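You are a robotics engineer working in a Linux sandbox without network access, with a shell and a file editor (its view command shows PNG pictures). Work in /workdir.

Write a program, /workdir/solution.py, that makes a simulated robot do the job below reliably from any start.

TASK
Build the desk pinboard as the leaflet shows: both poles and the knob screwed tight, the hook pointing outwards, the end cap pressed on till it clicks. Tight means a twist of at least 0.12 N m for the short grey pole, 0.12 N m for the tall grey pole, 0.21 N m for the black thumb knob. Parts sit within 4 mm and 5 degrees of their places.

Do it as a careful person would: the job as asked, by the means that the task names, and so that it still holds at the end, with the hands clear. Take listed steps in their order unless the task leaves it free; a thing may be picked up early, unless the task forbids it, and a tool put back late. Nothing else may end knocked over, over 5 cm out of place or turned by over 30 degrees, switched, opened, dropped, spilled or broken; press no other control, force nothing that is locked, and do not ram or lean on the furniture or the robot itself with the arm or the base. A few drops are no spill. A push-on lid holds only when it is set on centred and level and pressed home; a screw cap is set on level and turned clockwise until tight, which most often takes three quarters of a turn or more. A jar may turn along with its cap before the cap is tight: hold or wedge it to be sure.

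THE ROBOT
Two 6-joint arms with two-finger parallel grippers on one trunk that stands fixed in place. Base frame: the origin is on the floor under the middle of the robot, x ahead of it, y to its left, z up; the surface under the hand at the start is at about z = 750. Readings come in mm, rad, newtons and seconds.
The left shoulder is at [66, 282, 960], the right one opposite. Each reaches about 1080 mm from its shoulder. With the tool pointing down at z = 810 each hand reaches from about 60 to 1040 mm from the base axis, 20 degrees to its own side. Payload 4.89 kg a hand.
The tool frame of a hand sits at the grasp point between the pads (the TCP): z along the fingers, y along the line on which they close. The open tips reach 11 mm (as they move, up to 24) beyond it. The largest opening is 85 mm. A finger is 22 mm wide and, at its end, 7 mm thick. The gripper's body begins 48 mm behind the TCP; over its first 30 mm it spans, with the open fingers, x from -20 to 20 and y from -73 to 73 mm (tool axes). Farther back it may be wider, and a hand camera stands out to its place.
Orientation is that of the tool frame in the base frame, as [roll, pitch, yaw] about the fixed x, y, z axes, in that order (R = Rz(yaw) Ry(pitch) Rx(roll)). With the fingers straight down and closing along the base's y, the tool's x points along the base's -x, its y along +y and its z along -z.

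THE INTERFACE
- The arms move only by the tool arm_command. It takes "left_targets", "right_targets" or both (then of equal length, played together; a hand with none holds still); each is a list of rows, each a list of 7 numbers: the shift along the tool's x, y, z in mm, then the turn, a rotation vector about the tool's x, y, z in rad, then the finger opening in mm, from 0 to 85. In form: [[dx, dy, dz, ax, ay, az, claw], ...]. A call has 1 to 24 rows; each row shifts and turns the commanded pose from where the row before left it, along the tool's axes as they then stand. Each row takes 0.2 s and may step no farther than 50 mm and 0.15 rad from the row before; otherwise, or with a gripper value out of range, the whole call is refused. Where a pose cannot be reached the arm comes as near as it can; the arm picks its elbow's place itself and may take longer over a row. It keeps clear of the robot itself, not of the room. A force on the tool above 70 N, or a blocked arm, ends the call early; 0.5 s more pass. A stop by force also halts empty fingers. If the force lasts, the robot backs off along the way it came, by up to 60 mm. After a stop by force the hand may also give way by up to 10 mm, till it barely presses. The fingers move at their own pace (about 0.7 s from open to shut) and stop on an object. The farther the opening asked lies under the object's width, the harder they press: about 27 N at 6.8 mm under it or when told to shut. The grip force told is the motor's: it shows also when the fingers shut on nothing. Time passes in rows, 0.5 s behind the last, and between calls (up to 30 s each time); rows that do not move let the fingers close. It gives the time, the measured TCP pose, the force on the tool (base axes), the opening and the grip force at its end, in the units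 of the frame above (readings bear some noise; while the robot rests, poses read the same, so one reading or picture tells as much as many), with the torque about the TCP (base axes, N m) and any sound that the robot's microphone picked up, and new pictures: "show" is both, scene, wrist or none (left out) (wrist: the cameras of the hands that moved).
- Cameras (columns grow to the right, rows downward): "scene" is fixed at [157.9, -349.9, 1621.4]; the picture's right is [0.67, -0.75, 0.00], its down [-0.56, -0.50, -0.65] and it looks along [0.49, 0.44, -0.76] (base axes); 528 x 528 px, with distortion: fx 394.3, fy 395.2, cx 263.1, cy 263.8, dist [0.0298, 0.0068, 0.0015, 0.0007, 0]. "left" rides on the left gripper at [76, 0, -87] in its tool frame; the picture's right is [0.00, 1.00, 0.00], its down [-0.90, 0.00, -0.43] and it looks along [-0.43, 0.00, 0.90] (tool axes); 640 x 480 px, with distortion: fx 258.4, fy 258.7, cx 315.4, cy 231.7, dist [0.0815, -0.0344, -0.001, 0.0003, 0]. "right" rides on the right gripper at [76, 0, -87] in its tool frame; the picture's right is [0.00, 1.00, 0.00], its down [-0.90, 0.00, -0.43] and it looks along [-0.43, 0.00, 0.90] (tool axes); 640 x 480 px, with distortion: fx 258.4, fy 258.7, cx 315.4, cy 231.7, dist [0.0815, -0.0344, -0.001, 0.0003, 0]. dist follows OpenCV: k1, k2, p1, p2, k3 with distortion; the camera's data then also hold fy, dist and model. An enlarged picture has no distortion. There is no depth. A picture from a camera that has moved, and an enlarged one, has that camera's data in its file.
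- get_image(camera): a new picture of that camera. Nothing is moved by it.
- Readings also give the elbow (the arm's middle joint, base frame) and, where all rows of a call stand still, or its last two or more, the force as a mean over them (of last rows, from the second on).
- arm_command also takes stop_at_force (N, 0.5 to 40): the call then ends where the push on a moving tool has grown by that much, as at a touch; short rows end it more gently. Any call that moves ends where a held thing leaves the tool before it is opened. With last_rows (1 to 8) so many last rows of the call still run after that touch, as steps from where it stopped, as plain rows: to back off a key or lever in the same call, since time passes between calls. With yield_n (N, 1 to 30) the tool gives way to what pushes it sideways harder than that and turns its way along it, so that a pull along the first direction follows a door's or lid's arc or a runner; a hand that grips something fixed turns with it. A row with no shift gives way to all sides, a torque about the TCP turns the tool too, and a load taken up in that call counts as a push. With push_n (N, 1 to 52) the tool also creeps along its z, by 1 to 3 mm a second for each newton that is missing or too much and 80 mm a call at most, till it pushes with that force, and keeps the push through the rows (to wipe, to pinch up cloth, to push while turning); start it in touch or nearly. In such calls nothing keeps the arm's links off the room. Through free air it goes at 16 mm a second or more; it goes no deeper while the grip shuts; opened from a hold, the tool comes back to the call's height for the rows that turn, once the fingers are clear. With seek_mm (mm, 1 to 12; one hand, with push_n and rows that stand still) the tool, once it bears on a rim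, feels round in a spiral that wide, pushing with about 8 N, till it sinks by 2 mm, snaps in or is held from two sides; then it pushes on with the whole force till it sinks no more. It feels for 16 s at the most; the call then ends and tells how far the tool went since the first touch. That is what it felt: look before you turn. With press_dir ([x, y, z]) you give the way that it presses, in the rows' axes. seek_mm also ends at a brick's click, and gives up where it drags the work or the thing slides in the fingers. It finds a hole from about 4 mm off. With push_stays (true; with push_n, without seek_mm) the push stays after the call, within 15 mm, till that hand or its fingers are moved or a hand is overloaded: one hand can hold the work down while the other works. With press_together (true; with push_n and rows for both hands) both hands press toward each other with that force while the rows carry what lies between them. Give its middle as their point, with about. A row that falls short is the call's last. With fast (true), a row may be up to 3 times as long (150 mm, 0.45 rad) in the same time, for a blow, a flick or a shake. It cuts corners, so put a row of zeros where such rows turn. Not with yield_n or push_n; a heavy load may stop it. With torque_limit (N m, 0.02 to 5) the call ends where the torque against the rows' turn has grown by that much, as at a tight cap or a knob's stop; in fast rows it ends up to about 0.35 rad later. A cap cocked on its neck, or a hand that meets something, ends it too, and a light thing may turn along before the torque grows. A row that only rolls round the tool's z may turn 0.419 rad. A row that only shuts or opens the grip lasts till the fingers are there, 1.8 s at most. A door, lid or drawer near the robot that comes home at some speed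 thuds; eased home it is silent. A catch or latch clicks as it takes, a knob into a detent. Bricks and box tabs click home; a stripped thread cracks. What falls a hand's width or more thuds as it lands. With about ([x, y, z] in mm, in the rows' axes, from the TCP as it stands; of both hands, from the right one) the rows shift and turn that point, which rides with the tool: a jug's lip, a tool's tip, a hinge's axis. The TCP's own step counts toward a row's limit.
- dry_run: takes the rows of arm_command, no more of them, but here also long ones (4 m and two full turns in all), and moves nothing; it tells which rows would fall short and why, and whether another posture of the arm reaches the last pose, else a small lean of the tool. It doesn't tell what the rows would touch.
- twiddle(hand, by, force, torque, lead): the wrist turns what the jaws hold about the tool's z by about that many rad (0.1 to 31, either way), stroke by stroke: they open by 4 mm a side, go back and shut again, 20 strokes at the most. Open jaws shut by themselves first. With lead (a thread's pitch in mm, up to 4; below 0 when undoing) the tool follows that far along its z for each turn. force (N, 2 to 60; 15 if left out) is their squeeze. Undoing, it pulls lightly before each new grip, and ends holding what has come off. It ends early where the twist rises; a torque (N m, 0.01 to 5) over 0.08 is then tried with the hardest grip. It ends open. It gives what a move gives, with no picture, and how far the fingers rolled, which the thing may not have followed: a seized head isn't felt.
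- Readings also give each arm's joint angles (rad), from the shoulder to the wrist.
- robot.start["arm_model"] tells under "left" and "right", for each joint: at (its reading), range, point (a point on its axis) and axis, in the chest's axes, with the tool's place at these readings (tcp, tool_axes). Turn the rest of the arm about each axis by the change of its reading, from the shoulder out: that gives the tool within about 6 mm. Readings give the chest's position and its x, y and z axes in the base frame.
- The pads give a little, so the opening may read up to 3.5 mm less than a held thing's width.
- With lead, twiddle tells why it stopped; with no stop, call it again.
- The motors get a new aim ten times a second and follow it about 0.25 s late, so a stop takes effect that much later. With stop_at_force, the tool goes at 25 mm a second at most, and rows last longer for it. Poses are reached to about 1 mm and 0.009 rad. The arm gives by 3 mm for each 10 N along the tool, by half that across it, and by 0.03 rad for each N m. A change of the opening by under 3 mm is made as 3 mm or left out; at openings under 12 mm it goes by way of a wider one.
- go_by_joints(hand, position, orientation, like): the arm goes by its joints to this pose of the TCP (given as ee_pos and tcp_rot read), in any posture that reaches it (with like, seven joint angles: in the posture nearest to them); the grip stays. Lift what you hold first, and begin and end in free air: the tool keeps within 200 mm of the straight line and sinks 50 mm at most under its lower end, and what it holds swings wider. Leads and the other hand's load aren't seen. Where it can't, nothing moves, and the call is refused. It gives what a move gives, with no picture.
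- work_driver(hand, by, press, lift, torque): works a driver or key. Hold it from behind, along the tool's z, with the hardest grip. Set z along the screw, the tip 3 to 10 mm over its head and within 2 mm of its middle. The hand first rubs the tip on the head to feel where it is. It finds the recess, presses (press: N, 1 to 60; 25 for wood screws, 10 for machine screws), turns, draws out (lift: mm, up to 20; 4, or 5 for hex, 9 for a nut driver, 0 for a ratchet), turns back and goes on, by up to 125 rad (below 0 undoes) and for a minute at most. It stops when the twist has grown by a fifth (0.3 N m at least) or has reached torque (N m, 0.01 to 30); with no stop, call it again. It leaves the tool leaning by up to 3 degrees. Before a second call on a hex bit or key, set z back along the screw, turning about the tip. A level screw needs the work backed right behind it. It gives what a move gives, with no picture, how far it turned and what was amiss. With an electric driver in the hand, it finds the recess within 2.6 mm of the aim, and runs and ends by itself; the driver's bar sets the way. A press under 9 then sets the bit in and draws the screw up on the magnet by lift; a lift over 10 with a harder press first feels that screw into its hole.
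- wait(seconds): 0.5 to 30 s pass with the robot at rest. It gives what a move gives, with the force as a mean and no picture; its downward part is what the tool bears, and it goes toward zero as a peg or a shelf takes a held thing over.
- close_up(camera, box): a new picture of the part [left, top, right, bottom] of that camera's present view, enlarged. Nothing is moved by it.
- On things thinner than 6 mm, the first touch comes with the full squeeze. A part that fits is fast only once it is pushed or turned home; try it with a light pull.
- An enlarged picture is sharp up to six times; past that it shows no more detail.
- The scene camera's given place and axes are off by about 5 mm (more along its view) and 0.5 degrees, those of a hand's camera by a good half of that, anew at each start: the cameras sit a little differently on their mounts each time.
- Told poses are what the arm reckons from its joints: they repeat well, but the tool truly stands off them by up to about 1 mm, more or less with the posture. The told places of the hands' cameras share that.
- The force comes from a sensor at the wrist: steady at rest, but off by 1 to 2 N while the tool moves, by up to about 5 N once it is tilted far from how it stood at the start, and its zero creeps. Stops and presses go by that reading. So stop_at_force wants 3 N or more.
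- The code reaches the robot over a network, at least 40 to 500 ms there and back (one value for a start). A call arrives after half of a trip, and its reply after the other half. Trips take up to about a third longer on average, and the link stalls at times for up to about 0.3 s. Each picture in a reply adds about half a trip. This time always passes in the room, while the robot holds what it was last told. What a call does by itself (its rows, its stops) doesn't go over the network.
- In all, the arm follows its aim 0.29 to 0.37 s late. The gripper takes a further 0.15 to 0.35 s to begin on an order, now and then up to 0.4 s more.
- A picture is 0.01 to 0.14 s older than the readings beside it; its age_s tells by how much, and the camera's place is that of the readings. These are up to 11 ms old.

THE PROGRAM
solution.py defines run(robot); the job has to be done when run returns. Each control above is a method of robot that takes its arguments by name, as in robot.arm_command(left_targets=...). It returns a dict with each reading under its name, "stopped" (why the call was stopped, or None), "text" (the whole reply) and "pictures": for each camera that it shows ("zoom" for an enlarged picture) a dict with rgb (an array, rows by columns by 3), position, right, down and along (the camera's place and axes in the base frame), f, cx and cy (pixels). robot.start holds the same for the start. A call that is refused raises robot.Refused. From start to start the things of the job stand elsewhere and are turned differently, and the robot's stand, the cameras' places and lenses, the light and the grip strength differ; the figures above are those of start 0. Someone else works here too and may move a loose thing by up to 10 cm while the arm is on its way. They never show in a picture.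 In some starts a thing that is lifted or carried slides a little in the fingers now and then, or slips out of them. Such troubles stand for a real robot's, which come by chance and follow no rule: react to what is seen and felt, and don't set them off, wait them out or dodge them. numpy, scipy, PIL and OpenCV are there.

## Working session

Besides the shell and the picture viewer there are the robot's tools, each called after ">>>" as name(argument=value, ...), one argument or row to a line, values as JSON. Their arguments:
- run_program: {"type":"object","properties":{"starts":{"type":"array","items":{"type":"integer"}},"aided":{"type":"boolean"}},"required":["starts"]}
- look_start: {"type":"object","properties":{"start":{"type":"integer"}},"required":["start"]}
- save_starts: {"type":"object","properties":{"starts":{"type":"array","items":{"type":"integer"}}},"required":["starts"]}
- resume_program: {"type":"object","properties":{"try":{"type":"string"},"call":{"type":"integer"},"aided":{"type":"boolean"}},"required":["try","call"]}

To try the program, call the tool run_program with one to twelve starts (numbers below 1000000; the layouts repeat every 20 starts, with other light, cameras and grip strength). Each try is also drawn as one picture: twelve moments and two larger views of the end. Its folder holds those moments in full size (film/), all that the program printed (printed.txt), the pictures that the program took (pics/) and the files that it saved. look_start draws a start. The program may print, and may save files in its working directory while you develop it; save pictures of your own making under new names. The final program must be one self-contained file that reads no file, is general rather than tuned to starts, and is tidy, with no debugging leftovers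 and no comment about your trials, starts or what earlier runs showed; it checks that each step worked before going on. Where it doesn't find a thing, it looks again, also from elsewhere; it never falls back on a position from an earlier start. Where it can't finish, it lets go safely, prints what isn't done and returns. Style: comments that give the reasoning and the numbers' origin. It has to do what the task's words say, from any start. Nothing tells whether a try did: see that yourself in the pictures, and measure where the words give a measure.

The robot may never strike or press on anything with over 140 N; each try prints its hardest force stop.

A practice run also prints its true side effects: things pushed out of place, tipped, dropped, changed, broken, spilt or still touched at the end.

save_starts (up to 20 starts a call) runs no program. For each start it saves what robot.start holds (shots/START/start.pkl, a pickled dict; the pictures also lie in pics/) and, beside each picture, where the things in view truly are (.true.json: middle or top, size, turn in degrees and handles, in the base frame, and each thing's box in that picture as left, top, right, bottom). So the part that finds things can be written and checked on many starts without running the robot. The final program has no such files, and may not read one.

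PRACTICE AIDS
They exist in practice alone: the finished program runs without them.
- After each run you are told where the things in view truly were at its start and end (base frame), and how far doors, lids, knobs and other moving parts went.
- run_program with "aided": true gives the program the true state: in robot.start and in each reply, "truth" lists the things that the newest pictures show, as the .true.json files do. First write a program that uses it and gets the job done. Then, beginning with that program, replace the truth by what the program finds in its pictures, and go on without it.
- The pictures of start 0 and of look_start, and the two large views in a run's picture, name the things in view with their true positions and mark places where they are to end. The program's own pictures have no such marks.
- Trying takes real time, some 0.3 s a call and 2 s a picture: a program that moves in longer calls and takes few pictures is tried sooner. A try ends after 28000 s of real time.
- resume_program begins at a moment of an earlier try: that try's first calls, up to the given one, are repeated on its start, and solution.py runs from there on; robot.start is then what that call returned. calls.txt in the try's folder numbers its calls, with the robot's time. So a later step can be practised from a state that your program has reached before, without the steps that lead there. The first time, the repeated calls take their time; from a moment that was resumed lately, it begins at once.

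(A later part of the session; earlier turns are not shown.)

```bash
cd /workdir && cat src/45_scan.py src/50_plan.py src/55_desk.py
```

```text
# ======================================================================================
# Finding things by their colours, in several views at once
# ======================================================================================

# How each colour differs from the desk beside it, and by how much that varies: in the
# logarithms of green, of red over green and of blue over green. Light and colour cast
# cancel out in these differences.
COLOURS = {
    "desk": ((0, 0, 0), (0.45, 0.016, 0.022)),
    "slate": ((-0.23, -0.09, 0.17), (0.14, 0.025, 0.03)),
    "black": ((-0.85, -0.075, 0.135), (0.22, 0.03, 0.045)),
    "grey": ((-0.17, -0.055, 0.04), (0.2, 0.03, 0.03)),
    "cream": ((0.33, -0.055, 0.1), (0.2, 0.025, 0.025)),
    "wood": ((0.1, 0.08, -0.15), (0.3, 0.03, 0.045)),
    "pink": ((-0.08, 0.23, 0.08), (0.25, 0.04, 0.03)),
    "teal": ((-0.3, -0.7, 0.13), (0.45, 0.25, 0.06)),
    "purple": ((-0.7, 0.03, 0.5), (0.45, 0.05, 0.15)),
    "blue": ((-0.2, -0.37, 0.63), (0.35, 0.08, 0.1)),
    "yellow": ((0.45, -0.06, -0.78), (0.3, 0.07, 0.15)),
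}
VOXEL = 4.0   # mm; a quarter of the thinnest thing that is looked for


class Tints:
    """The colours of one view. `patch` is a box round a piece of the desk top."""

    def __init__(self, view, patch):
        self.view = view
        red, green, blue = cv2.split(np.log(cv2.GaussianBlur(view.rgb.astype(np.float32), (0, 0), 1) + 8))
        tints = np.dstack([green, red - green, blue - green])
        rows, columns = np.mgrid[1.5:green.shape[0]:4, 1.5:green.shape[1]:4]
        slopes = (np.c_[columns.ravel(), rows.ravel()] - view.centre) / view.f
        rays = np.c_[slopes, np.ones(len(slopes))] @ view.pose[:3, :3].T
        self.ground = view.eye + rays * (view.eye[2] - TABLE) / np.maximum(-rays[:, 2:], 0.1)
        self.open = ~self.covered(view.screens)
        on_desk = self.mask(patch.distance(self.ground) < 1) & self.open
        # The desk's hue is the commonest on the patch; it is warmer than most things on it.
        hues = tints[on_desk][::7, 1:]
        hue = np.array([np.percentile(hues[:, 0], 65), np.percentile(hues[:, 1], 35)])
        for _ in range(6):
            hue = np.average(hues, 0, np.exp(-((hues - hue) ** 2).sum(1) / 0.03 ** 2) + 1e-9)
        tints[..., 1:] -= hue
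        bare = (on_desk & (np.linalg.norm(tints[..., 1:], axis=2) < 0.04)).astype(np.float32)
        tints -= (cv2.GaussianBlur(tints * bare[..., None], (0, 0), 25) + 0.01 * tints[bare > 0].mean(0)) / (
            cv2.GaussianBlur(bare, (0, 0), 25)[..., None] + 0.01)
        self.tints, self._matches = tints, {}

    def mask(self, flags):
        """From the coarse grid of rays to the picture's pixels."""
        height, width = self.view.rgb.shape[:2]
        return cv2.resize(flags.reshape(-1, width // 4).astype(np.float32), (width, height)) > 0

    def covered(self, bodies):
        return self.mask(hidden(self.ground, self.view.eye, bodies))

    def likeness(self, colour):
        middle, tolerance = np.float32(COLOURS[colour])
        return np.exp(-0.5 * (((self.tints - middle) / tolerance) ** 2).sum(2))

    def match(self, colour):
        """For each pixel 0 to 1: whether it has this colour rather than the desk's or any other."""
        if colour not in self._matches:
            like = self.likeness(colour)
            self._matches[colour] = like / (like + 0.03 + (0 if colour == "desk" else self.likeness("desk")))
        return self._matches[colour]


def inner_points(thing):
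    """For each of a thing's colours, points a little under its surface."""
    points = np.random.default_rng(0).uniform(thing.hull.low, thing.hull.high, (40000, 3))
    solids = [solid for solid in thing.solids if solid.colour]
    distances = np.array([solid.distance(points) for solid in solids])
    colours = np.array([solid.colour for solid in solids])[distances.argmin(0)]
    under_skin = np.abs(distances.min(0) + 2.5) < 1.5
    return {colour: points[(colours == colour) & under_skin][:200] for colour in set(colours)}


def ring_points(thing, rest):
    """Points on the desk 4 to 10 mm round a thing that rests in this way, in its own frame."""
    if thing.solids is LEAFLET:   # which hides the desk behind it; its ends count as much as its front
        return np.array([point for k in range(50) for point in (
            (k * 89 % 420 - 210, -7, 0), ((-217, 217)[k % 2], k * 17 % 50, 0))])
    corners = apply(rest, thing.hull.skin(1000))
    grid = np.mgrid[tuple(slice(a - 12, b + 12, 2) for a, b in zip(corners.min(0)[:2], corners.max(0)))]
    points = np.c_[grid.reshape(2, -1).T, np.full(grid[0].size, -1)]
    bare = ~hidden(points, 1e6 * UP, [(rest, thing.solids)])
    away = 2 * cv2.distanceTransform(np.uint8(bare).reshape(grid[0].shape), cv2.DIST_L2, 5).ravel()
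    return apply(inverse(rest), np.random.default_rng(0).permutation(points[(away > 4) & (away < 10)])[:200])


class Scan:
    """The space over the desk, seen from several places.

    A point inside a thing has that thing's colour in every view; a point beside it has not.
    """

    def __init__(self, views, top, patch=None):
        self.views = views
        self.tints = [Tints(view, patch or top) for view in views]
        self.low = np.array([*(top.low[:2] - 20), TABLE + VOXEL / 2])
        self.size = np.array([*np.ceil((top.high - top.low + 40)[:2] / VOXEL), 60], int)
        self.bare = self.votes("desk", TABLE)[0].max(0)   # where any view shows the desk

    def votes(self, colour, height):
        """For each view and each cell at this height: whether it shows the colour, and whether it counts."""
        layers = []
        for tints in self.tints:
            view = tints.view
            to_camera = view.pose[:3, :3].T @ np.c_[VOXEL * np.eye(3)[:, 1::-1], [*self.low[:2], height] - view.eye]
            lens = np.array([[view.f, 0, view.centre[0]], [0, view.f, view.centre[1]], [0, 0, 1]])
            layers.append([cv2.warpPerspective(image, lens @ to_camera, tuple(self.size[1::-1]),
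                                               flags=cv2.WARP_INVERSE_MAP | cv2.INTER_LINEAR)
                           for image in (tints.match(colour) * tints.open, np.float32(tints.open))])
        return np.array(layers).swapaxes(0, 1)

    def volume(self, colour):
        """The share of the views that show this colour, for each cell of the space."""
        levels = (self.votes(colour, self.low[2] + VOXEL * k).sum(1) for k in range(self.size[2]))
        return np.dstack([shown / (counted + 0.3) for shown, counted in levels])

    def cells(self, places):
        cells = np.clip(np.rint((places - self.low) / VOXEL).astype(int), 0, self.size - 1)
        return tuple(np.moveaxis(cells, -1, 0))

    def desk_top(self):
        """The box round the largest piece of desk colour."""
        bare = cv2.morphologyEx(np.uint8(self.bare > 0.5), cv2.MORPH_OPEN, np.ones((7, 7)))
        pieces = cv2.connectedComponentsWithStats(bare)[2][1:]
        if not len(pieces) or pieces[:, 4].max() * VOXEL ** 2 < 300 ** 2:
            raise Setback("the desk is not in view")
        column, row, width, depth, _ = pieces[pieces[:, 4].argmax()]
        corner = self.low[:2] + VOXEL * np.array([row, column])
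        return Box(*zip(corner, corner + VOXEL * np.array([depth - 1, width - 1])), (TABLE, TABLE))

    def explain(self, thing):
        """Take the pixels that show a thing out of the search for the next ones."""
        for tints in self.tints:
            cover = cv2.dilate(np.uint8(tints.covered([thing.body])), np.ones((3, 3))) > 0
            if thing.solids is not LEAFLET:   # which has pictures of all the parts on it
                cover &= sum(tints.match(solid.colour) for solid in thing.solids if solid.colour) > 0.2
            tints.open = tints.open & ~cover

    def judge(self, thing):
        """A function that tells for poses of the thing, up to 1, whether its colours are
        seen there, with bare desk round it."""
        groups = [(points, self.volume(colour)) for colour, points in inner_points(thing).items()]

        def score(poses, ring, use=None):
            def mean(points, table):
                places = points[:use] @ poses[:, :3, :3].transpose(0, 2, 1) + poses[:, None, :3, 3]
                return table[self.cells(places)[:table.ndim]].mean(1)
            return np.mean([mean(*group) ** 0.5 for group in groups], 0) ** 2 * (0.3 + 0.7 * mean(ring, self.bare))
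        return score

    def candidates(self, thing, judge, rest, count=5):
        """The best few poses for a thing that rests on the desk in this way."""
        rest = shifted(rest, apply(rest, thing.middle) * [-1, -1, 0])
        score = partial(judge, ring=ring_points(thing, rest))
        places = self.low + VOXEL * np.mgrid[5:self.size[0] - 5:2, 5:self.size[1] - 5:2, :1].reshape(3, -1).T
        shortlist = []
        for yaw in thing.yaws if thing.yaw_shows(rest) else [0]:
            poses = np.tile(frame(TABLE * UP, turn(z=yaw)) @ rest, (len(places), 1, 1))
            poses[:, :2, 3] += places[:, :2]
            shortlist.append(poses[np.argsort(-score(poses, use=10))[:200]])
        poses = np.vstack(shortlist)
        poses, found = poses[np.argsort(-score(poses))], []
        while len(poses) and len(found) < count:
            found.append(polish(score, poses[0], thing.middle))
            poses = poses[np.linalg.norm((poses - poses[0])[:, :3] @ [*thing.middle, 1], axis=1) > 30]
        return found


def polish(score, pose, middle):
    """Climb to the best pose nearby, by ever smaller random steps."""
    random = np.random.default_rng(0)
    for share in (1, 1, 0.6, 0.6, 0.3, 0.3, 0.15):
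        about = frame(apply(pose, middle))
        trials = np.array([pose] + [about @ twist(step) @ inverse(about) @ pose
                                    for step in random.normal(0, share, (60, 6)) * (5, 5, 0, 0, 0, 0.06)])
        pose = trials[score(trials).argmax()]
    return pose

# ======================================================================================
# Planning: grips, routes and viewpoints that keep the whole arm clear of the room
# ======================================================================================

@lru_cache(None)
def hand_balls(opening):
    """Points on the hand, and the room that each wants: 0.5 mm at the tips, more further up."""
    solids = gripper(opening) + [CAMERA_HOUSING]
    points = np.vstack([solid.skin(7 if solid.high[2] > -10 else 13) for solid in solids])
    return points, 0.5 + 0.04 * (tip_reach(opening) - points[:, 2])


def clearance(arm, pose, opening, bodies, within, load=None):
    """The gaps between the bodies and the arm, with a load's points in the tool's frame."""
    links = arm.balls(pose)
    if links is None:
        return np.array([-np.inf])
    points, radii = hand_balls(round(opening))
    if load is not None:
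        points, radii = np.vstack([points, load]), np.r_[radii, np.zeros(len(load))]
    return gaps(np.vstack([apply(pose, points), links[0]]), np.r_[radii, links[1]], bodies, within)


def crowding(arm, poses, opening, bodies, load=None):
    """0 where all the poses leave 12 mm of room, up to 1 for each tight spot, inf at a touch."""
    worst = 0.0
    for pose in poses:
        room = clearance(arm, pose, opening, bodies, 12.0, load)
        if room.min() < 0:
            return math.inf
        worst = max(worst, ((1 - room / 12) ** 2).sum())
    return worst


def cheapest(options, extra_cost, limit=math.inf):
    """Of (cost, option) pairs, the one with the least cost once the dear extra is added."""
    best = (limit, None)
    for cost, option in sorted(options, key=lambda pair: pair[0]):
        if cost >= best[0]:
            break
        cost += extra_cost(option)
        if cost < best[0]:
            best = (cost, option)
    return best


def strain(arm, pose):
    """A cost for awkward poses: far from upright, rolled far, far away, or like one that failed."""
    slant = math.acos(np.clip(-pose[2, 2], -1, 1))
    if slant > 1.0 or arm.balls(pose) is None:
        return math.inf
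    failures = sum(np.linalg.norm((pose - other)[:3] * [100, 100, 100, 0.5]) < 70 for other in arm.refused)
    return (0.6 * slant + 0.1 * abs(arm.roll(pose)) + np.linalg.norm(pose[:3, 3] - arm.root) / 2000
            + 2 * failures)


def best_spin(arm, spins, at, grip, lift, opening, bodies, limit=math.inf):
    """The cost and the pose of a part at `at`, turned as suits the hand that comes down on it."""
    options = [(strain(arm, at @ spin @ grip), at @ spin) for spin in spins]
    heights = np.linspace(0, lift, int(lift / 40) + 2)
    return cheapest(options, lambda pose: crowding(
        arm, [raised(pose @ grip, height) for height in heights], opening, bodies), limit)


def pulled_in(arm, pose):
    """The pose, drawn toward the shoulder till the arm reaches it."""
    for _ in range(30):
        if arm.balls(pose) is not None:
            break
        pose = shifted(pose, 10 * unit((arm.root - pose[:3, 3]) * [1, 1, 0]))
    return pose


def way_through(arm, stops, step):
    """Poses from stop to stop; the last joint turns evenly, so it never runs into its end."""
    poses = [stops[0]]
    for start, end in zip(stops, stops[1:]):
        rolls = arm.roll(start), arm.roll(end)
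        count = int(abs(rolls[1] - rolls[0]) / 0.8) + 1
        for share in np.arange(1, count + 1) / count:
            mix = start + share * (end - start)
            poses += between(poses[-1], arm.rolled(mix[:3, 3], unit(mix[:3, 2]),
                                                   np.interp(share, (0, 1), rolls)), step)
    return poses[1:]


def route(arm, start, goal, opening, bodies, load):
    """Stops on a way to the goal: straight if there is 25 mm of room, else up and over."""
    def room_at(pose):
        return clearance(arm, pose, opening, bodies, 25.0, load).min()

    def shortfall(poses):
        """How much room is missing; near its ends a way cannot have more than they have."""
        worst = 0.0
        for pose in poses:
            wanted = min([25.0] + [room + 0.15 * np.linalg.norm((pose - end)[:3, 3]) - 2
                                   for end, room in ends])
            room = room_at(pose)
            if room < min(wanted, 2):
                return math.inf
            worst = max(worst, wanted - room)
        return 30 * worst

    ends = [(pose, room_at(pose)) for pose in (start, goal)]
    options = [[start, goal]]
    for rise, pull in product(range(0, 321, 40), (0, 120)):
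        level = max(start[2, 3], goal[2, 3]) + rise
        first, last = (pulled_in(arm, raised(pose, level - pose[2, 3])) for pose in (start, goal))
        half_way = way_through(arm, [first, last], 40)
        middle = half_way[len(half_way) // 2]
        toward_home = unit(np.array([350, 150 * arm.side, level]) - middle[:3, 3])
        options.append([start, first, shifted(middle, pull * toward_home), last, goal])
    lengths = [np.linalg.norm(np.diff(np.array(stops)[:, :3, 3], axis=0), axis=1).sum()
               for stops in options]
    _, stops = cheapest(zip(lengths, options), lambda stops: shortfall(way_through(arm, stops, 20)))
    return stops


def clear_way(arm, start, goal, opening, bodies, load=None):
    """The stops on a clear way, by way of the arm's home if need be; None if there is none."""
    plan = partial(route, arm, opening=opening, bodies=bodies, load=load)
    stops = plan(start, goal)
    if stops is None and start is not arm.home and goal is not arm.home:
        there, back = plan(start, arm.home), plan(arm.home, goal)
        stops = there and back and there + back[1:]
    return stops


# ======================================================================================
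# The desk as the robot knows it, and moving about over it
# ======================================================================================

HOVER = 55.0   # lifts a pole out of its block, and brings the finger tips over any part
SEEN = 0.5     # a thing's edges find a support of 0.6 to 1 at its place, under 0.45 elsewhere


class Desk:
    def __init__(self, robot):
        self.robot = robot
        self.arms = [Arm(robot, "left"), Arm(robot, "right")]
        self.base, self.parts = Thing("base", BASE), kit()
        self.block, self.rest = Thing("pole block", POLE_BLOCK, 2), Thing("panel rest", PANEL_REST, 2)
        self.things = [self.base, *self.parts, self.block, self.rest, *bystanders()]
        self.top, self.walls = None, []
        self.built = []   # the parts that are on the pinboard

    def bodies(self, *without):
        for arm in self.arms:
            if arm.part:
                arm.part.pose = arm.pose @ arm.in_hand
        return [thing.body for thing in self.things if thing.pose is not None and thing not in without]

    def obstacles(self, arm, *without):
        other = self.other(arm)
        return self.bodies(arm.part, *without) + self.walls + other.bodies(other.aim, 10)

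    def other(self, arm):
        return self.arms[arm is self.arms[0]]

    def to_do(self):
        return [part for part in self.parts if part not in self.built]

    def goal(self, part):
        return self.base.pose @ part.place

    def on_board(self, part):
        """Whether the part is on its stud or pole, however far down."""
        off = inverse(self.goal(part)) @ part.pose
        return np.linalg.norm(off[:2, 3]) < 4 and off[2, 2] > 0.98 and -4 < off[2, 3] < part.over

    def move_board(self, pose):
        for part in self.built:
            part.pose = pose @ inverse(self.base.pose) @ part.pose
        self.base.pose = pose

    # ---- moving ----

    def way(self, arm, start, goal):
        return clear_way(arm, start, goal, arm.opening, self.obstacles(arm), arm.load())

    def go(self, arm, goal):
        if np.linalg.norm((goal - arm.aim)[:3] * [50, 50, 50, 1]) < 3:
            return
        stops = self.way(arm, arm.aim, goal)
        stopped = "no way is clear" if stops is None else arm.follow(
            way_through(arm, stops, 25 if arm.part else 40) + [goal])
        arm.check_hold()
        if stopped:
            arm.refused.append(goal)
            raise Setback(f"the {arm.hand} arm did not get there: {stopped}")

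    def park(self, arm):
        self.go(arm, arm.home)
        if not arm.part and arm.opening < 85:
            arm.grip(85)   # open fingers leave the camera most room

    def travel(self, arm, goal, opening=None):
        """Go there with the other arm out of the way, and with the fingers no wider than need be."""
        self.park(self.other(arm))
        if opening is not None and opening < arm.opening:
            arm.grip(opening)
        self.go(arm, goal)
        if opening is not None and opening > arm.opening:
            arm.grip(opening)

    def withdraw(self, arm):
        """Take a hand straight up, till it and what it holds are out from among the things."""
        for _ in range(10):
            if clearance(arm, arm.aim, arm.opening, self.obstacles(arm), 20.0, arm.load()).min() >= 20:
                break
            if arm.move(raised(arm.aim, 30), 5, stop_at_force=20):
                break
        arm.touching = False

    # ---- measuring ----

    def view(self, arm, points):
        return arm.look(points).behind(self.other(arm).bodies(self.other(arm).pose))

    def fit(self, solids, guess, views, subjects, *spreads, about=None):
        """Fit the subjects' solids to views in which all other things may hide something.

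        Of several spreads, a later and wider one has to do clearly better to be believed.
        """
        views = [view.behind(self.bodies(*subjects)) for view in views]
        fits = [fit(solids, guess, views, spread, about) for spread in spreads]
        return max(enumerate(fits), key=lambda pair: pair[1].support - 0.05 * pair[0])[1]

    def measure(self, arm, thing, guess, *spreads):
        view = self.view(arm, apply(guess, thing.hull.skin(40)))
        return self.fit(thing.solids, guess, [view], [thing], *spreads)

    def measure_loose(self, arm, part):
        """Look whether a loose part is still where it was, exactly where, and which way round."""
        if part.pose[2, 2] > 0.9:
            lean = 0.03 if part.solids in POLES + (PANEL,) else 0
            found = self.measure(arm, part, part.pose, (6, 6, 1, lean, lean, 0 if part.round else 0.04))
        else:
            # A fallen part's ends are told apart in close-ups of each.
            views = [self.view(arm, apply(part.pose, (0, 0, z)) + Box(*[(-30, 30)] * 3).skin(60))
                     for z in (5, part.hull.high[2] - 5)]
            same, other = (self.fit(part.solids, guess, views, [part], (6, 6, 1, 0, 0, 0.05))
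                           for guess in (part.pose, part.reversed(part.pose)))
            found = other if other.support > same.support + 0.02 and part.solids is not SPACER else same
        if found.support < SEEN:
            raise Setback(f"the {part.name} is no longer where it was")
        part.pose = found.pose
```

```bash
cd /workdir && cat src/58_survey.py src/62_witness.py src/65_fork.py
```

```text
# ======================================================================================
# Looking over the whole desk: at the start, and whenever something is not as expected
# ======================================================================================

class Survey:
    """Finds all things in a set of views, the large ones first, and updates their poses.

    Colours propose a few places for a thing; its edges decide among them and give its pose.
    What is not found keeps its pose, since it may only be hidden.
    """

    def __init__(self, desk, views):
        self.desk, self.views, self.scan = desk, views, Scan(views, desk.top)
        self.found = []
        held = [arm.part for arm in desk.arms]
        loose = [thing for thing in desk.things if thing not in [desk.rest, *desk.built, *held]]
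        for thing in sorted(loose, key=Thing.bulk, reverse=True):
            if thing is desk.base:
                self.find_board()
            elif self.find(thing, [thing]) and thing.solids is PANEL and not desk.on_board(thing):
                desk.rest.pose = thing.pose @ inverse(IN_HOLDER)

    def find_board(self):
        desk = self.desk
        board = Thing("board", BASE + placed(desk.built))
        board.pose = desk.base.pose
        if self.find(board, [desk.base, *desk.built]):
            desk.move_board(board.pose)

    def expected(self, thing):
        """Where the thing was, and the places off the desk top where it may be."""
        desk = self.desk
        poses = [] if thing.pose is None else [thing.pose]
        if thing.solids in POLES and desk.block.pose is not None:
            poses += [desk.block.pose @ frame((x, 0, 0)) @ IN_HOLDER for x in (-32, 32)]
        if thing.astray and thing in desk.to_do()[:1] and desk.base.pose is not None:
            poses.append(raised(desk.goal(thing), thing.proud / 2))
        return poses

    def find(self, thing, subjects):
        judge = self.scan.judge(thing)
        guesses = self.expected(thing)
        for rest in [*thing.rests, *(thing.falls if thing.astray else [])]:
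            poses = self.scan.candidates(thing, judge, rest)
            guesses += poses + [thing.reversed(pose) for pose in poses
                                if len(thing.spins) != 2 and thing.yaw_shows(pose)]

        def colour(pose):
            return judge(pose[None], ring_points(thing, raised(pose, -TABLE)))[0]

        best = (0, None)
        for shown, guess in sorted(((colour(guess), guess) for guess in guesses), key=lambda pair: -pair[0]):
            if shown < 0.08 or shown + 1 < best[0]:
                break
            found = self.refine(thing, guess, subjects)
            if found.support > SEEN and found.support + colour(found.pose) > best[0]:
                best = (found.support + colour(found.pose), found.pose)
        if best[1] is not None:
            thing.pose = best[1]
            self.scan.explain(thing)
            self.found += subjects
        return best[1] is not None

    def refine(self, thing, guess, subjects):
        spreads = [(10, 10, 0, 0, 0, 0.06 if thing.yaw_shows(guess) else 0)]
        about = frame(apply(guess, thing.middle), turn(z=math.atan2(guess[1, 2], guess[0, 2])))
        if thing.astray:   # it may lie partly on something else
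            spreads.append((10, 10, 15, 0, 0.2 if thing.yaw_shows(guess) else 0, spreads[0][5]))
        return self.desk.fit(thing.solids, guess, self.views, subjects, *spreads, about=about)


def placed(parts):
    """The parts' solids in the pinboard's frame."""
    return [moved(solid, part.place[:3, 3]) for part in parts for solid in part.solids]


class Surveyor:
    """Takes the hands' cameras over the desk."""

    def __init__(self, desk):
        self.desk = desk
        self.flights = 0
        self.scan = None   # the latest

    def find_desk(self):
        """Find the desk's top and the walls, from high up and near the robot."""
        desk, room = self.desk, Box((300, 1200), (-950, 950), (TABLE, TABLE))
        for arm in desk.arms:
            arm.lift(1220 - arm.aim[2, 3], 45)
            arm.move(frame((540, 240 * arm.side, 1220), DOWN), 45)
        views = [desk.view(arm, room.skin(300)) for arm in desk.arms]
        # The task says that the desk lies under the hands at the start.
        desk.top = Scan(views, room, Box((600, 850), (-600, 550), (TABLE, TABLE))).desk_top()
        # The desk stands in a corner: walls rise about 20 mm behind its back and its left edge.
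        back, left, far = *(desk.top.high[:2] + 15), 3000
        desk.walls = [(np.eye(4), [Box(*spans)]) for spans in (
            ((0, far), (-far, far), (TABLE - 150, TABLE)),
            ((back, far), (-far, far), (0, far)), ((0, far), (left, far), (0, far)))]

    def fly_over(self):
        """Views from each free hand, 450 mm over the desk; each flight differs from the last."""
        desk, views = self.desk, []
        back, left = desk.top.high[:2]
        near, aside, yaw = ((290, 0, 0), (400, 110, 0.6), (220, -110, -0.6))[self.flights % 3]
        self.flights += 1
        for arm in desk.arms:
            desk.park(arm)
        for arm in desk.arms:
            first, second = (230, 480) if arm.side > 0 else (730, 980)
            stations = [(near, first), (near - 200, first), (near - 200, second), (near, second)]
            stations += [(near, 1230)] * (arm.side < 0)
            for x, y in [] if arm.part else [(back - dx, left - dy - aside) for dx, dy in stations]:
                pose = pulled_in(arm, frame((x, y, 1200), turn(z=yaw) @ DOWN))
                if clearance(arm, pose, 85, desk.obstacles(arm), 25.0).min() >= 25:
                    desk.go(arm, pose)
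                    strip = Box((desk.top.low[0], back), (y - 300, y + 300), (TABLE, TABLE))
                    views.append(desk.view(arm, strip.skin(300)))
            desk.park(arm)
        return views

    def survey(self, wanted):
        """Bring all poses up to date; look again from elsewhere till the wanted things are found."""
        views = []
        for _ in range(3):
            views = views[-9:] + self.fly_over()
            survey = Survey(self.desk, views)
            self.scan = survey.scan
            missing = [thing for thing in wanted if thing not in survey.found]
            if not missing:
                return
            for thing in missing:
                thing.astray = True
        raise Setback("not found: " + ", ".join(thing.name for thing in missing))

    def calibrate(self):
        """Calibrate both cameras on the ledge, which is large, bright and sharp-edged."""
        desk, ledge = self.desk, self.desk.parts[0]
        self.survey([ledge])
        for arm in desk.arms:
            views = []
            for yaw, aside in ((0, 0), (-1.48, 0), (1.48, 0), (0, 100 * arm.side)):
                x, y, _ = apply(ledge.pose, ledge.middle)
                desk.travel(arm, frame((x, y + aside, 1060), turn(z=yaw) @ DOWN))
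                views.append(arm.look(apply(ledge.pose, ledge.hull.skin(300)), 20))
            mount, pose, error = calibrate(LEDGE, ledge.pose, views, arm.mount)
            if not error < 1:
                raise Setback(f"the {arm.hand} camera's views of the ledge do not agree")
            arm.mount, ledge.pose = mount, pose

    def free_spots(self, part):
        """Places with bare desk far round them, the best first: roomy, and near the part."""
        room = VOXEL * cv2.distanceTransform(np.uint8(self.scan.bare > 0.5), cv2.DIST_L2, 5)
        cells = np.argwhere(room > np.linalg.norm(part.hull.high - part.hull.low) / 2 + 15)
        places = self.scan.low[:2] + VOXEL * cells
        worth = np.minimum(room[tuple(cells.T)], 80) - 0.1 * np.linalg.norm(places - part.pose[:2, 3], axis=1)
        places = places[np.argsort(-worth)]
        while len(places):
            yield frame((*places[0], part.pose[2, 3]), part.pose[:3, :3])
            places = places[np.linalg.norm(places - places[0], axis=1) > 60]


# ======================================================================================
# One hand's camera watches what the other hand does
# ======================================================================================

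class Witness:
    """Measures a part against the rims on the board, from two sides.

    Part and board are seen in the same pictures, so the errors of arms and cameras cancel.
    keep_clear: bodies that the arm has to leave room for.
    """

    def __init__(self, desk, arm, part, rims, keep_clear=()):
        self.desk, self.arm, self.part, self.rims = desk, arm, part, rims
        self.lookouts = self.choose_lookouts(desk.obstacles(arm) + list(keep_clear))

    def choose_lookouts(self, bodies):
        desk, arm, other = self.desk, self.arm, self.desk.other(self.arm)
        points = (self.rims[:, None] + Box((-9, 9), (-9, 9), (2, 12)).skin(20)).reshape(-1, 3)
        middle = points.mean(0)
        screens = desk.bodies(*([] if other.part else [self.part])) + other.bodies(other.aim)
        options = []
        for bearing, dip, distance in product(np.radians(range(-135, 136, 15)), (0.5, 0.75, 1.05),
                                              (260, 340, 450, 600)):
            pose = arm.facing(middle, bearing, dip, distance)
            cost = 0.3 * strain(arm, pose) + 0.5 * dip + distance / 900
            if cost < math.inf and clearance(arm, pose, arm.opening, bodies, 40.0).min() >= 30:
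                eye = (pose @ arm.camera)[:3, 3]
                cost += 4 * hidden(points, eye, screens + [(pose, gripper(arm.opening))]).mean()
                options.append((cost, unit(middle - eye), pose))
        while len(options) > 1:
            pair = min(combinations(options, 2), key=lambda pair: (
                pair[0][0] + pair[1][0] + 2 * (pair[0][1] @ pair[1][1]) ** 2))
            poses = self.nearest_first([option[2] for option in pair])
            barred = next((end for start, end in zip([arm.aim] + poses, poses)
                           if desk.way(arm, start, end) is None), None)
            if barred is None:
                return poses
            options = [option for option in options if option[2] is not barred]
        raise Setback("there is no room to look")

    def nearest_first(self, poses):
        return sorted(poses, key=lambda pose: np.linalg.norm(pose - self.arm.aim))

    def sight(self, spread, about=None):
        """The part's pose as both lookouts show it; it is expected well within the spread."""
        desk, arm, part, views = self.desk, self.arm, self.part, []
        marks, solids = landmarks(desk, part)
        for pose in self.nearest_first(self.lookouts):
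            desk.go(arm, pose)
            whole = desk.view(arm, apply(desk.base.pose, hull(solids).skin(40)))
            close = [desk.view(arm, rim + Box(*[(-35, 35)] * 3).skin(70)) for rim in self.rims]
            board = desk.fit(solids, desk.base.pose, [whole] + close, marks, (5, 5, 3, 0.004, 0.004, 0.02),
                             about=frame(self.rims.mean(0)))
            if board.support < 0.45:
                raise Setback("the base is not where it was")
            for view in close + [desk.view(arm, apply(part.pose, part.hull.skin(40)))]:
                view.pose = desk.base.pose @ inverse(board.pose) @ view.pose
                views.append(view)
        # In a grip the panel is as much thinner, rings and all, as the fingers have closed.
        holder = desk.other(arm)
        squash = np.diag([1, min(holder.width / 12, 1) if holder.part and part.solids is PANEL else 1, 1, 1])
        found = desk.fit(part.solids, part.pose @ squash, views, [part], np.divide(spread, 3), spread, about=about)
        if found.support < 0.45:
            raise Setback(f"the {part.name} is not seen where it should be")
        return found.pose @ inverse(squash)


def landmarks(desk, part):
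    """The things that the part goes on to, and their solids in the pinboard's frame."""
    if part.solids is CUP:
        return desk.parts[:1], placed(desk.parts[:1])
    poles = [other for other in desk.built if other is not part and other.solids in POLES]
    return [desk.base] + poles, BASE + placed(poles)


# ======================================================================================
# The panel takes both hands
# ======================================================================================

class Fork:
    """Lowers the panel on to the poles without squeezing it.

    A grip squashes the felt panel, rings and all, and then they don't go over the poles.
    So the other hand's open fingers carry it from below, like a fork, while the hand that
    brought it only keeps it upright. Its own weight takes it down, so nothing can be forced.
    """

    LOWEST = 38.0   # the fork stays over the ledge's tray

    def __init__(self, desk, guide, panel, goal):
        self.desk, self.guide, self.arm, self.panel, self.goal = desk, guide, desk.other(guide), panel, goal
        self.shift = np.zeros(3)                   # of both hands, in the pinboard's frame
        self.height = panel.gates[0].height - 1    # of the panel over its place
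        self.top = None                            # the guide's pose, if the panel were at its place

    def pose(self, height):
        """The fork under the panel at this height. It comes from the robot's side, and tips
        as it sinks, to keep its camera and wrist over the things on the desk."""
        ahead = self.goal[:3, 1] * np.sign(self.goal[0, 1])
        pitch = np.interp(height, (self.LOWEST, 186), (0.7, 0.1))
        axes = turn(z=math.atan2(ahead[1], ahead[0])) @ turn(y=pitch - math.pi / 2) @ DOWN
        # The panel's near edge lies on the fingers' sides, 15 mm from their tips.
        edge = apply(self.goal, (-6, 0, height)) - 5 * ahead
        return frame(edge - axes @ [-11, 0, tip_reach(85) - 15], axes)

    def cost(self, grip):
        """How tight the fork's way is, with the guide in this grip."""
        bodies = self.desk.bodies(self.panel) + self.desk.walls
        return max(crowding(self.arm, [self.pose(height), self.pose(height) @ frame((0, 0, -60))], 85,
                            bodies + self.guide.bodies(raised(self.goal @ grip, height), 10))
                   for height in np.linspace(self.height, self.LOWEST, 7))

    def ride(self, height, step=3.0, wiggle=0.0):
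        """Take both hands to this height. The wiggle goes to and fro, since a circling
        one would walk the panel round the first pole."""
        beats = [(1, 0), (1, 0), (-1, 0), (-1, 0), (0, 0), (0, 1), (0, 1), (0, -1), (0, -1), (0, 0)]
        heights = np.linspace(self.height, height, math.ceil(abs(height - self.height) / step) + 2)[1:]
        shifts = [self.shift + [*(wiggle * np.array(beats[k % 10])), 0] for k in range(len(heights) - 1)]
        rows = [(self.goal[:3, :3] @ shift, h) for shift, h in zip(shifts + [self.shift], heights)]
        for first in range(0, len(rows), 24):
            chunk = rows[first:first + 24]
            reply = self.desk.robot.arm_command(
                **self.guide.rows([shifted(self.top, shift + h * UP) for shift, h in chunk]),
                **self.arm.rows([shifted(self.pose(h), shift) for shift, h in chunk]), stop_at_force=15)
            for arm in (self.guide, self.arm):
                arm.read(reply)
                if reply["stopped"]:
                    arm.aim = arm.pose
            self.height = (self.guide.aim - self.top)[2, 3]
            if reply["stopped"]:
                raise Setback("a hand met something while lowering the panel")

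    def rings(self, spread):
        """Where the fork's camera sees the two lower rings, from where they should be."""
        desk, guess = self.desk, raised(self.goal, self.height)
        view = desk.view(self.arm, apply(guess, self.panel.hull.skin(40)))
        self.panel.pose = guess
        marks, solids = landmarks(desk, self.panel)
        board = desk.fit(solids, desk.base.pose, [view], marks, (3, 3, 2, 0, 0, 0.004), about=guess)
        view.pose = desk.base.pose @ inverse(board.pose) @ view.pose
        found = desk.fit(PANEL, guess, [view], [self.panel], spread, about=guess @ frame((STUD, 0, 0)))
        rings = np.array([(STUD, 0, 0), (-STUD, 0, 0)])
        return apply(inverse(guess) @ found.pose, rings) - rings, found.support

    def pass_gate(self, gate):
        """Take one of the four rings over its pole's end, and look whether the panel has followed."""
        first, second = self.panel.gates[:2]
        for wiggle in (0.5, 1.0, 1.5, 2.0, 2.5):
            self.ride(min(gate.height + 4, first.height - 1 + 5 * (wiggle > 0.5)))
            # On one pole alone the panel can swing. Shifting its middle swings the far ring twice as much.
            for _ in range(3 if gate is second else 0):
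                (_, off), support = self.rings((0.6, 0.6, 2, 0.02, 0.01, 0.05))
                if support < SEEN or abs(off[1]) < 1:
                    break
                self.shift[1] -= np.clip(0.55 * off[1], -3, 3)
                self.ride(self.height)
            self.ride(max(gate.height - 10, self.LOWEST), 0.5, wiggle)
            off, support = self.rings((1, 1, 9, 0.01, 0.05, 0.01))
            if support > SEEN and off[:, 2].max() < 3.5:
                return
        raise Setback("a ring of the panel does not go over its pole")

    def leave(self):
        self.arm.move(self.arm.aim @ frame((0, 0, -60)), 5)
        self.arm.touching = False

    def lower(self):
        guide, arm, start = self.guide, self.arm, self.height
        guide.feel_down(guide.height(self.goal) - start - 2.5)
        guide.check_hold()
        under = raised(self.pose(start), -12)
        self.desk.go(arm, under @ frame((0, 0, -45)))
        arm.touching = True
        arm.move(under, 10)
        arm.move(self.pose(start), 3)
        guide.grip(12.5)
        guide.part, self.top = None, raised(guide.aim, -start)
        try:
            for gate in self.panel.gates:
                self.pass_gate(gate)
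        except Setback:   # hand the panel back to the guide, for a new start
            with suppress(Setback):
                self.ride(start + 3)
            guide.grip(0)
            guide.part = self.panel
            self.leave()
            raise
        # For the rest of the way a touch of the pads (about 1.5 N) takes over.
        guide.grip(16)
        guide.grip(11.2)
        self.leave()
        guide.feel_down(self.height + 3)
        guide.grip(24)
        self.panel.pose = self.goal
```

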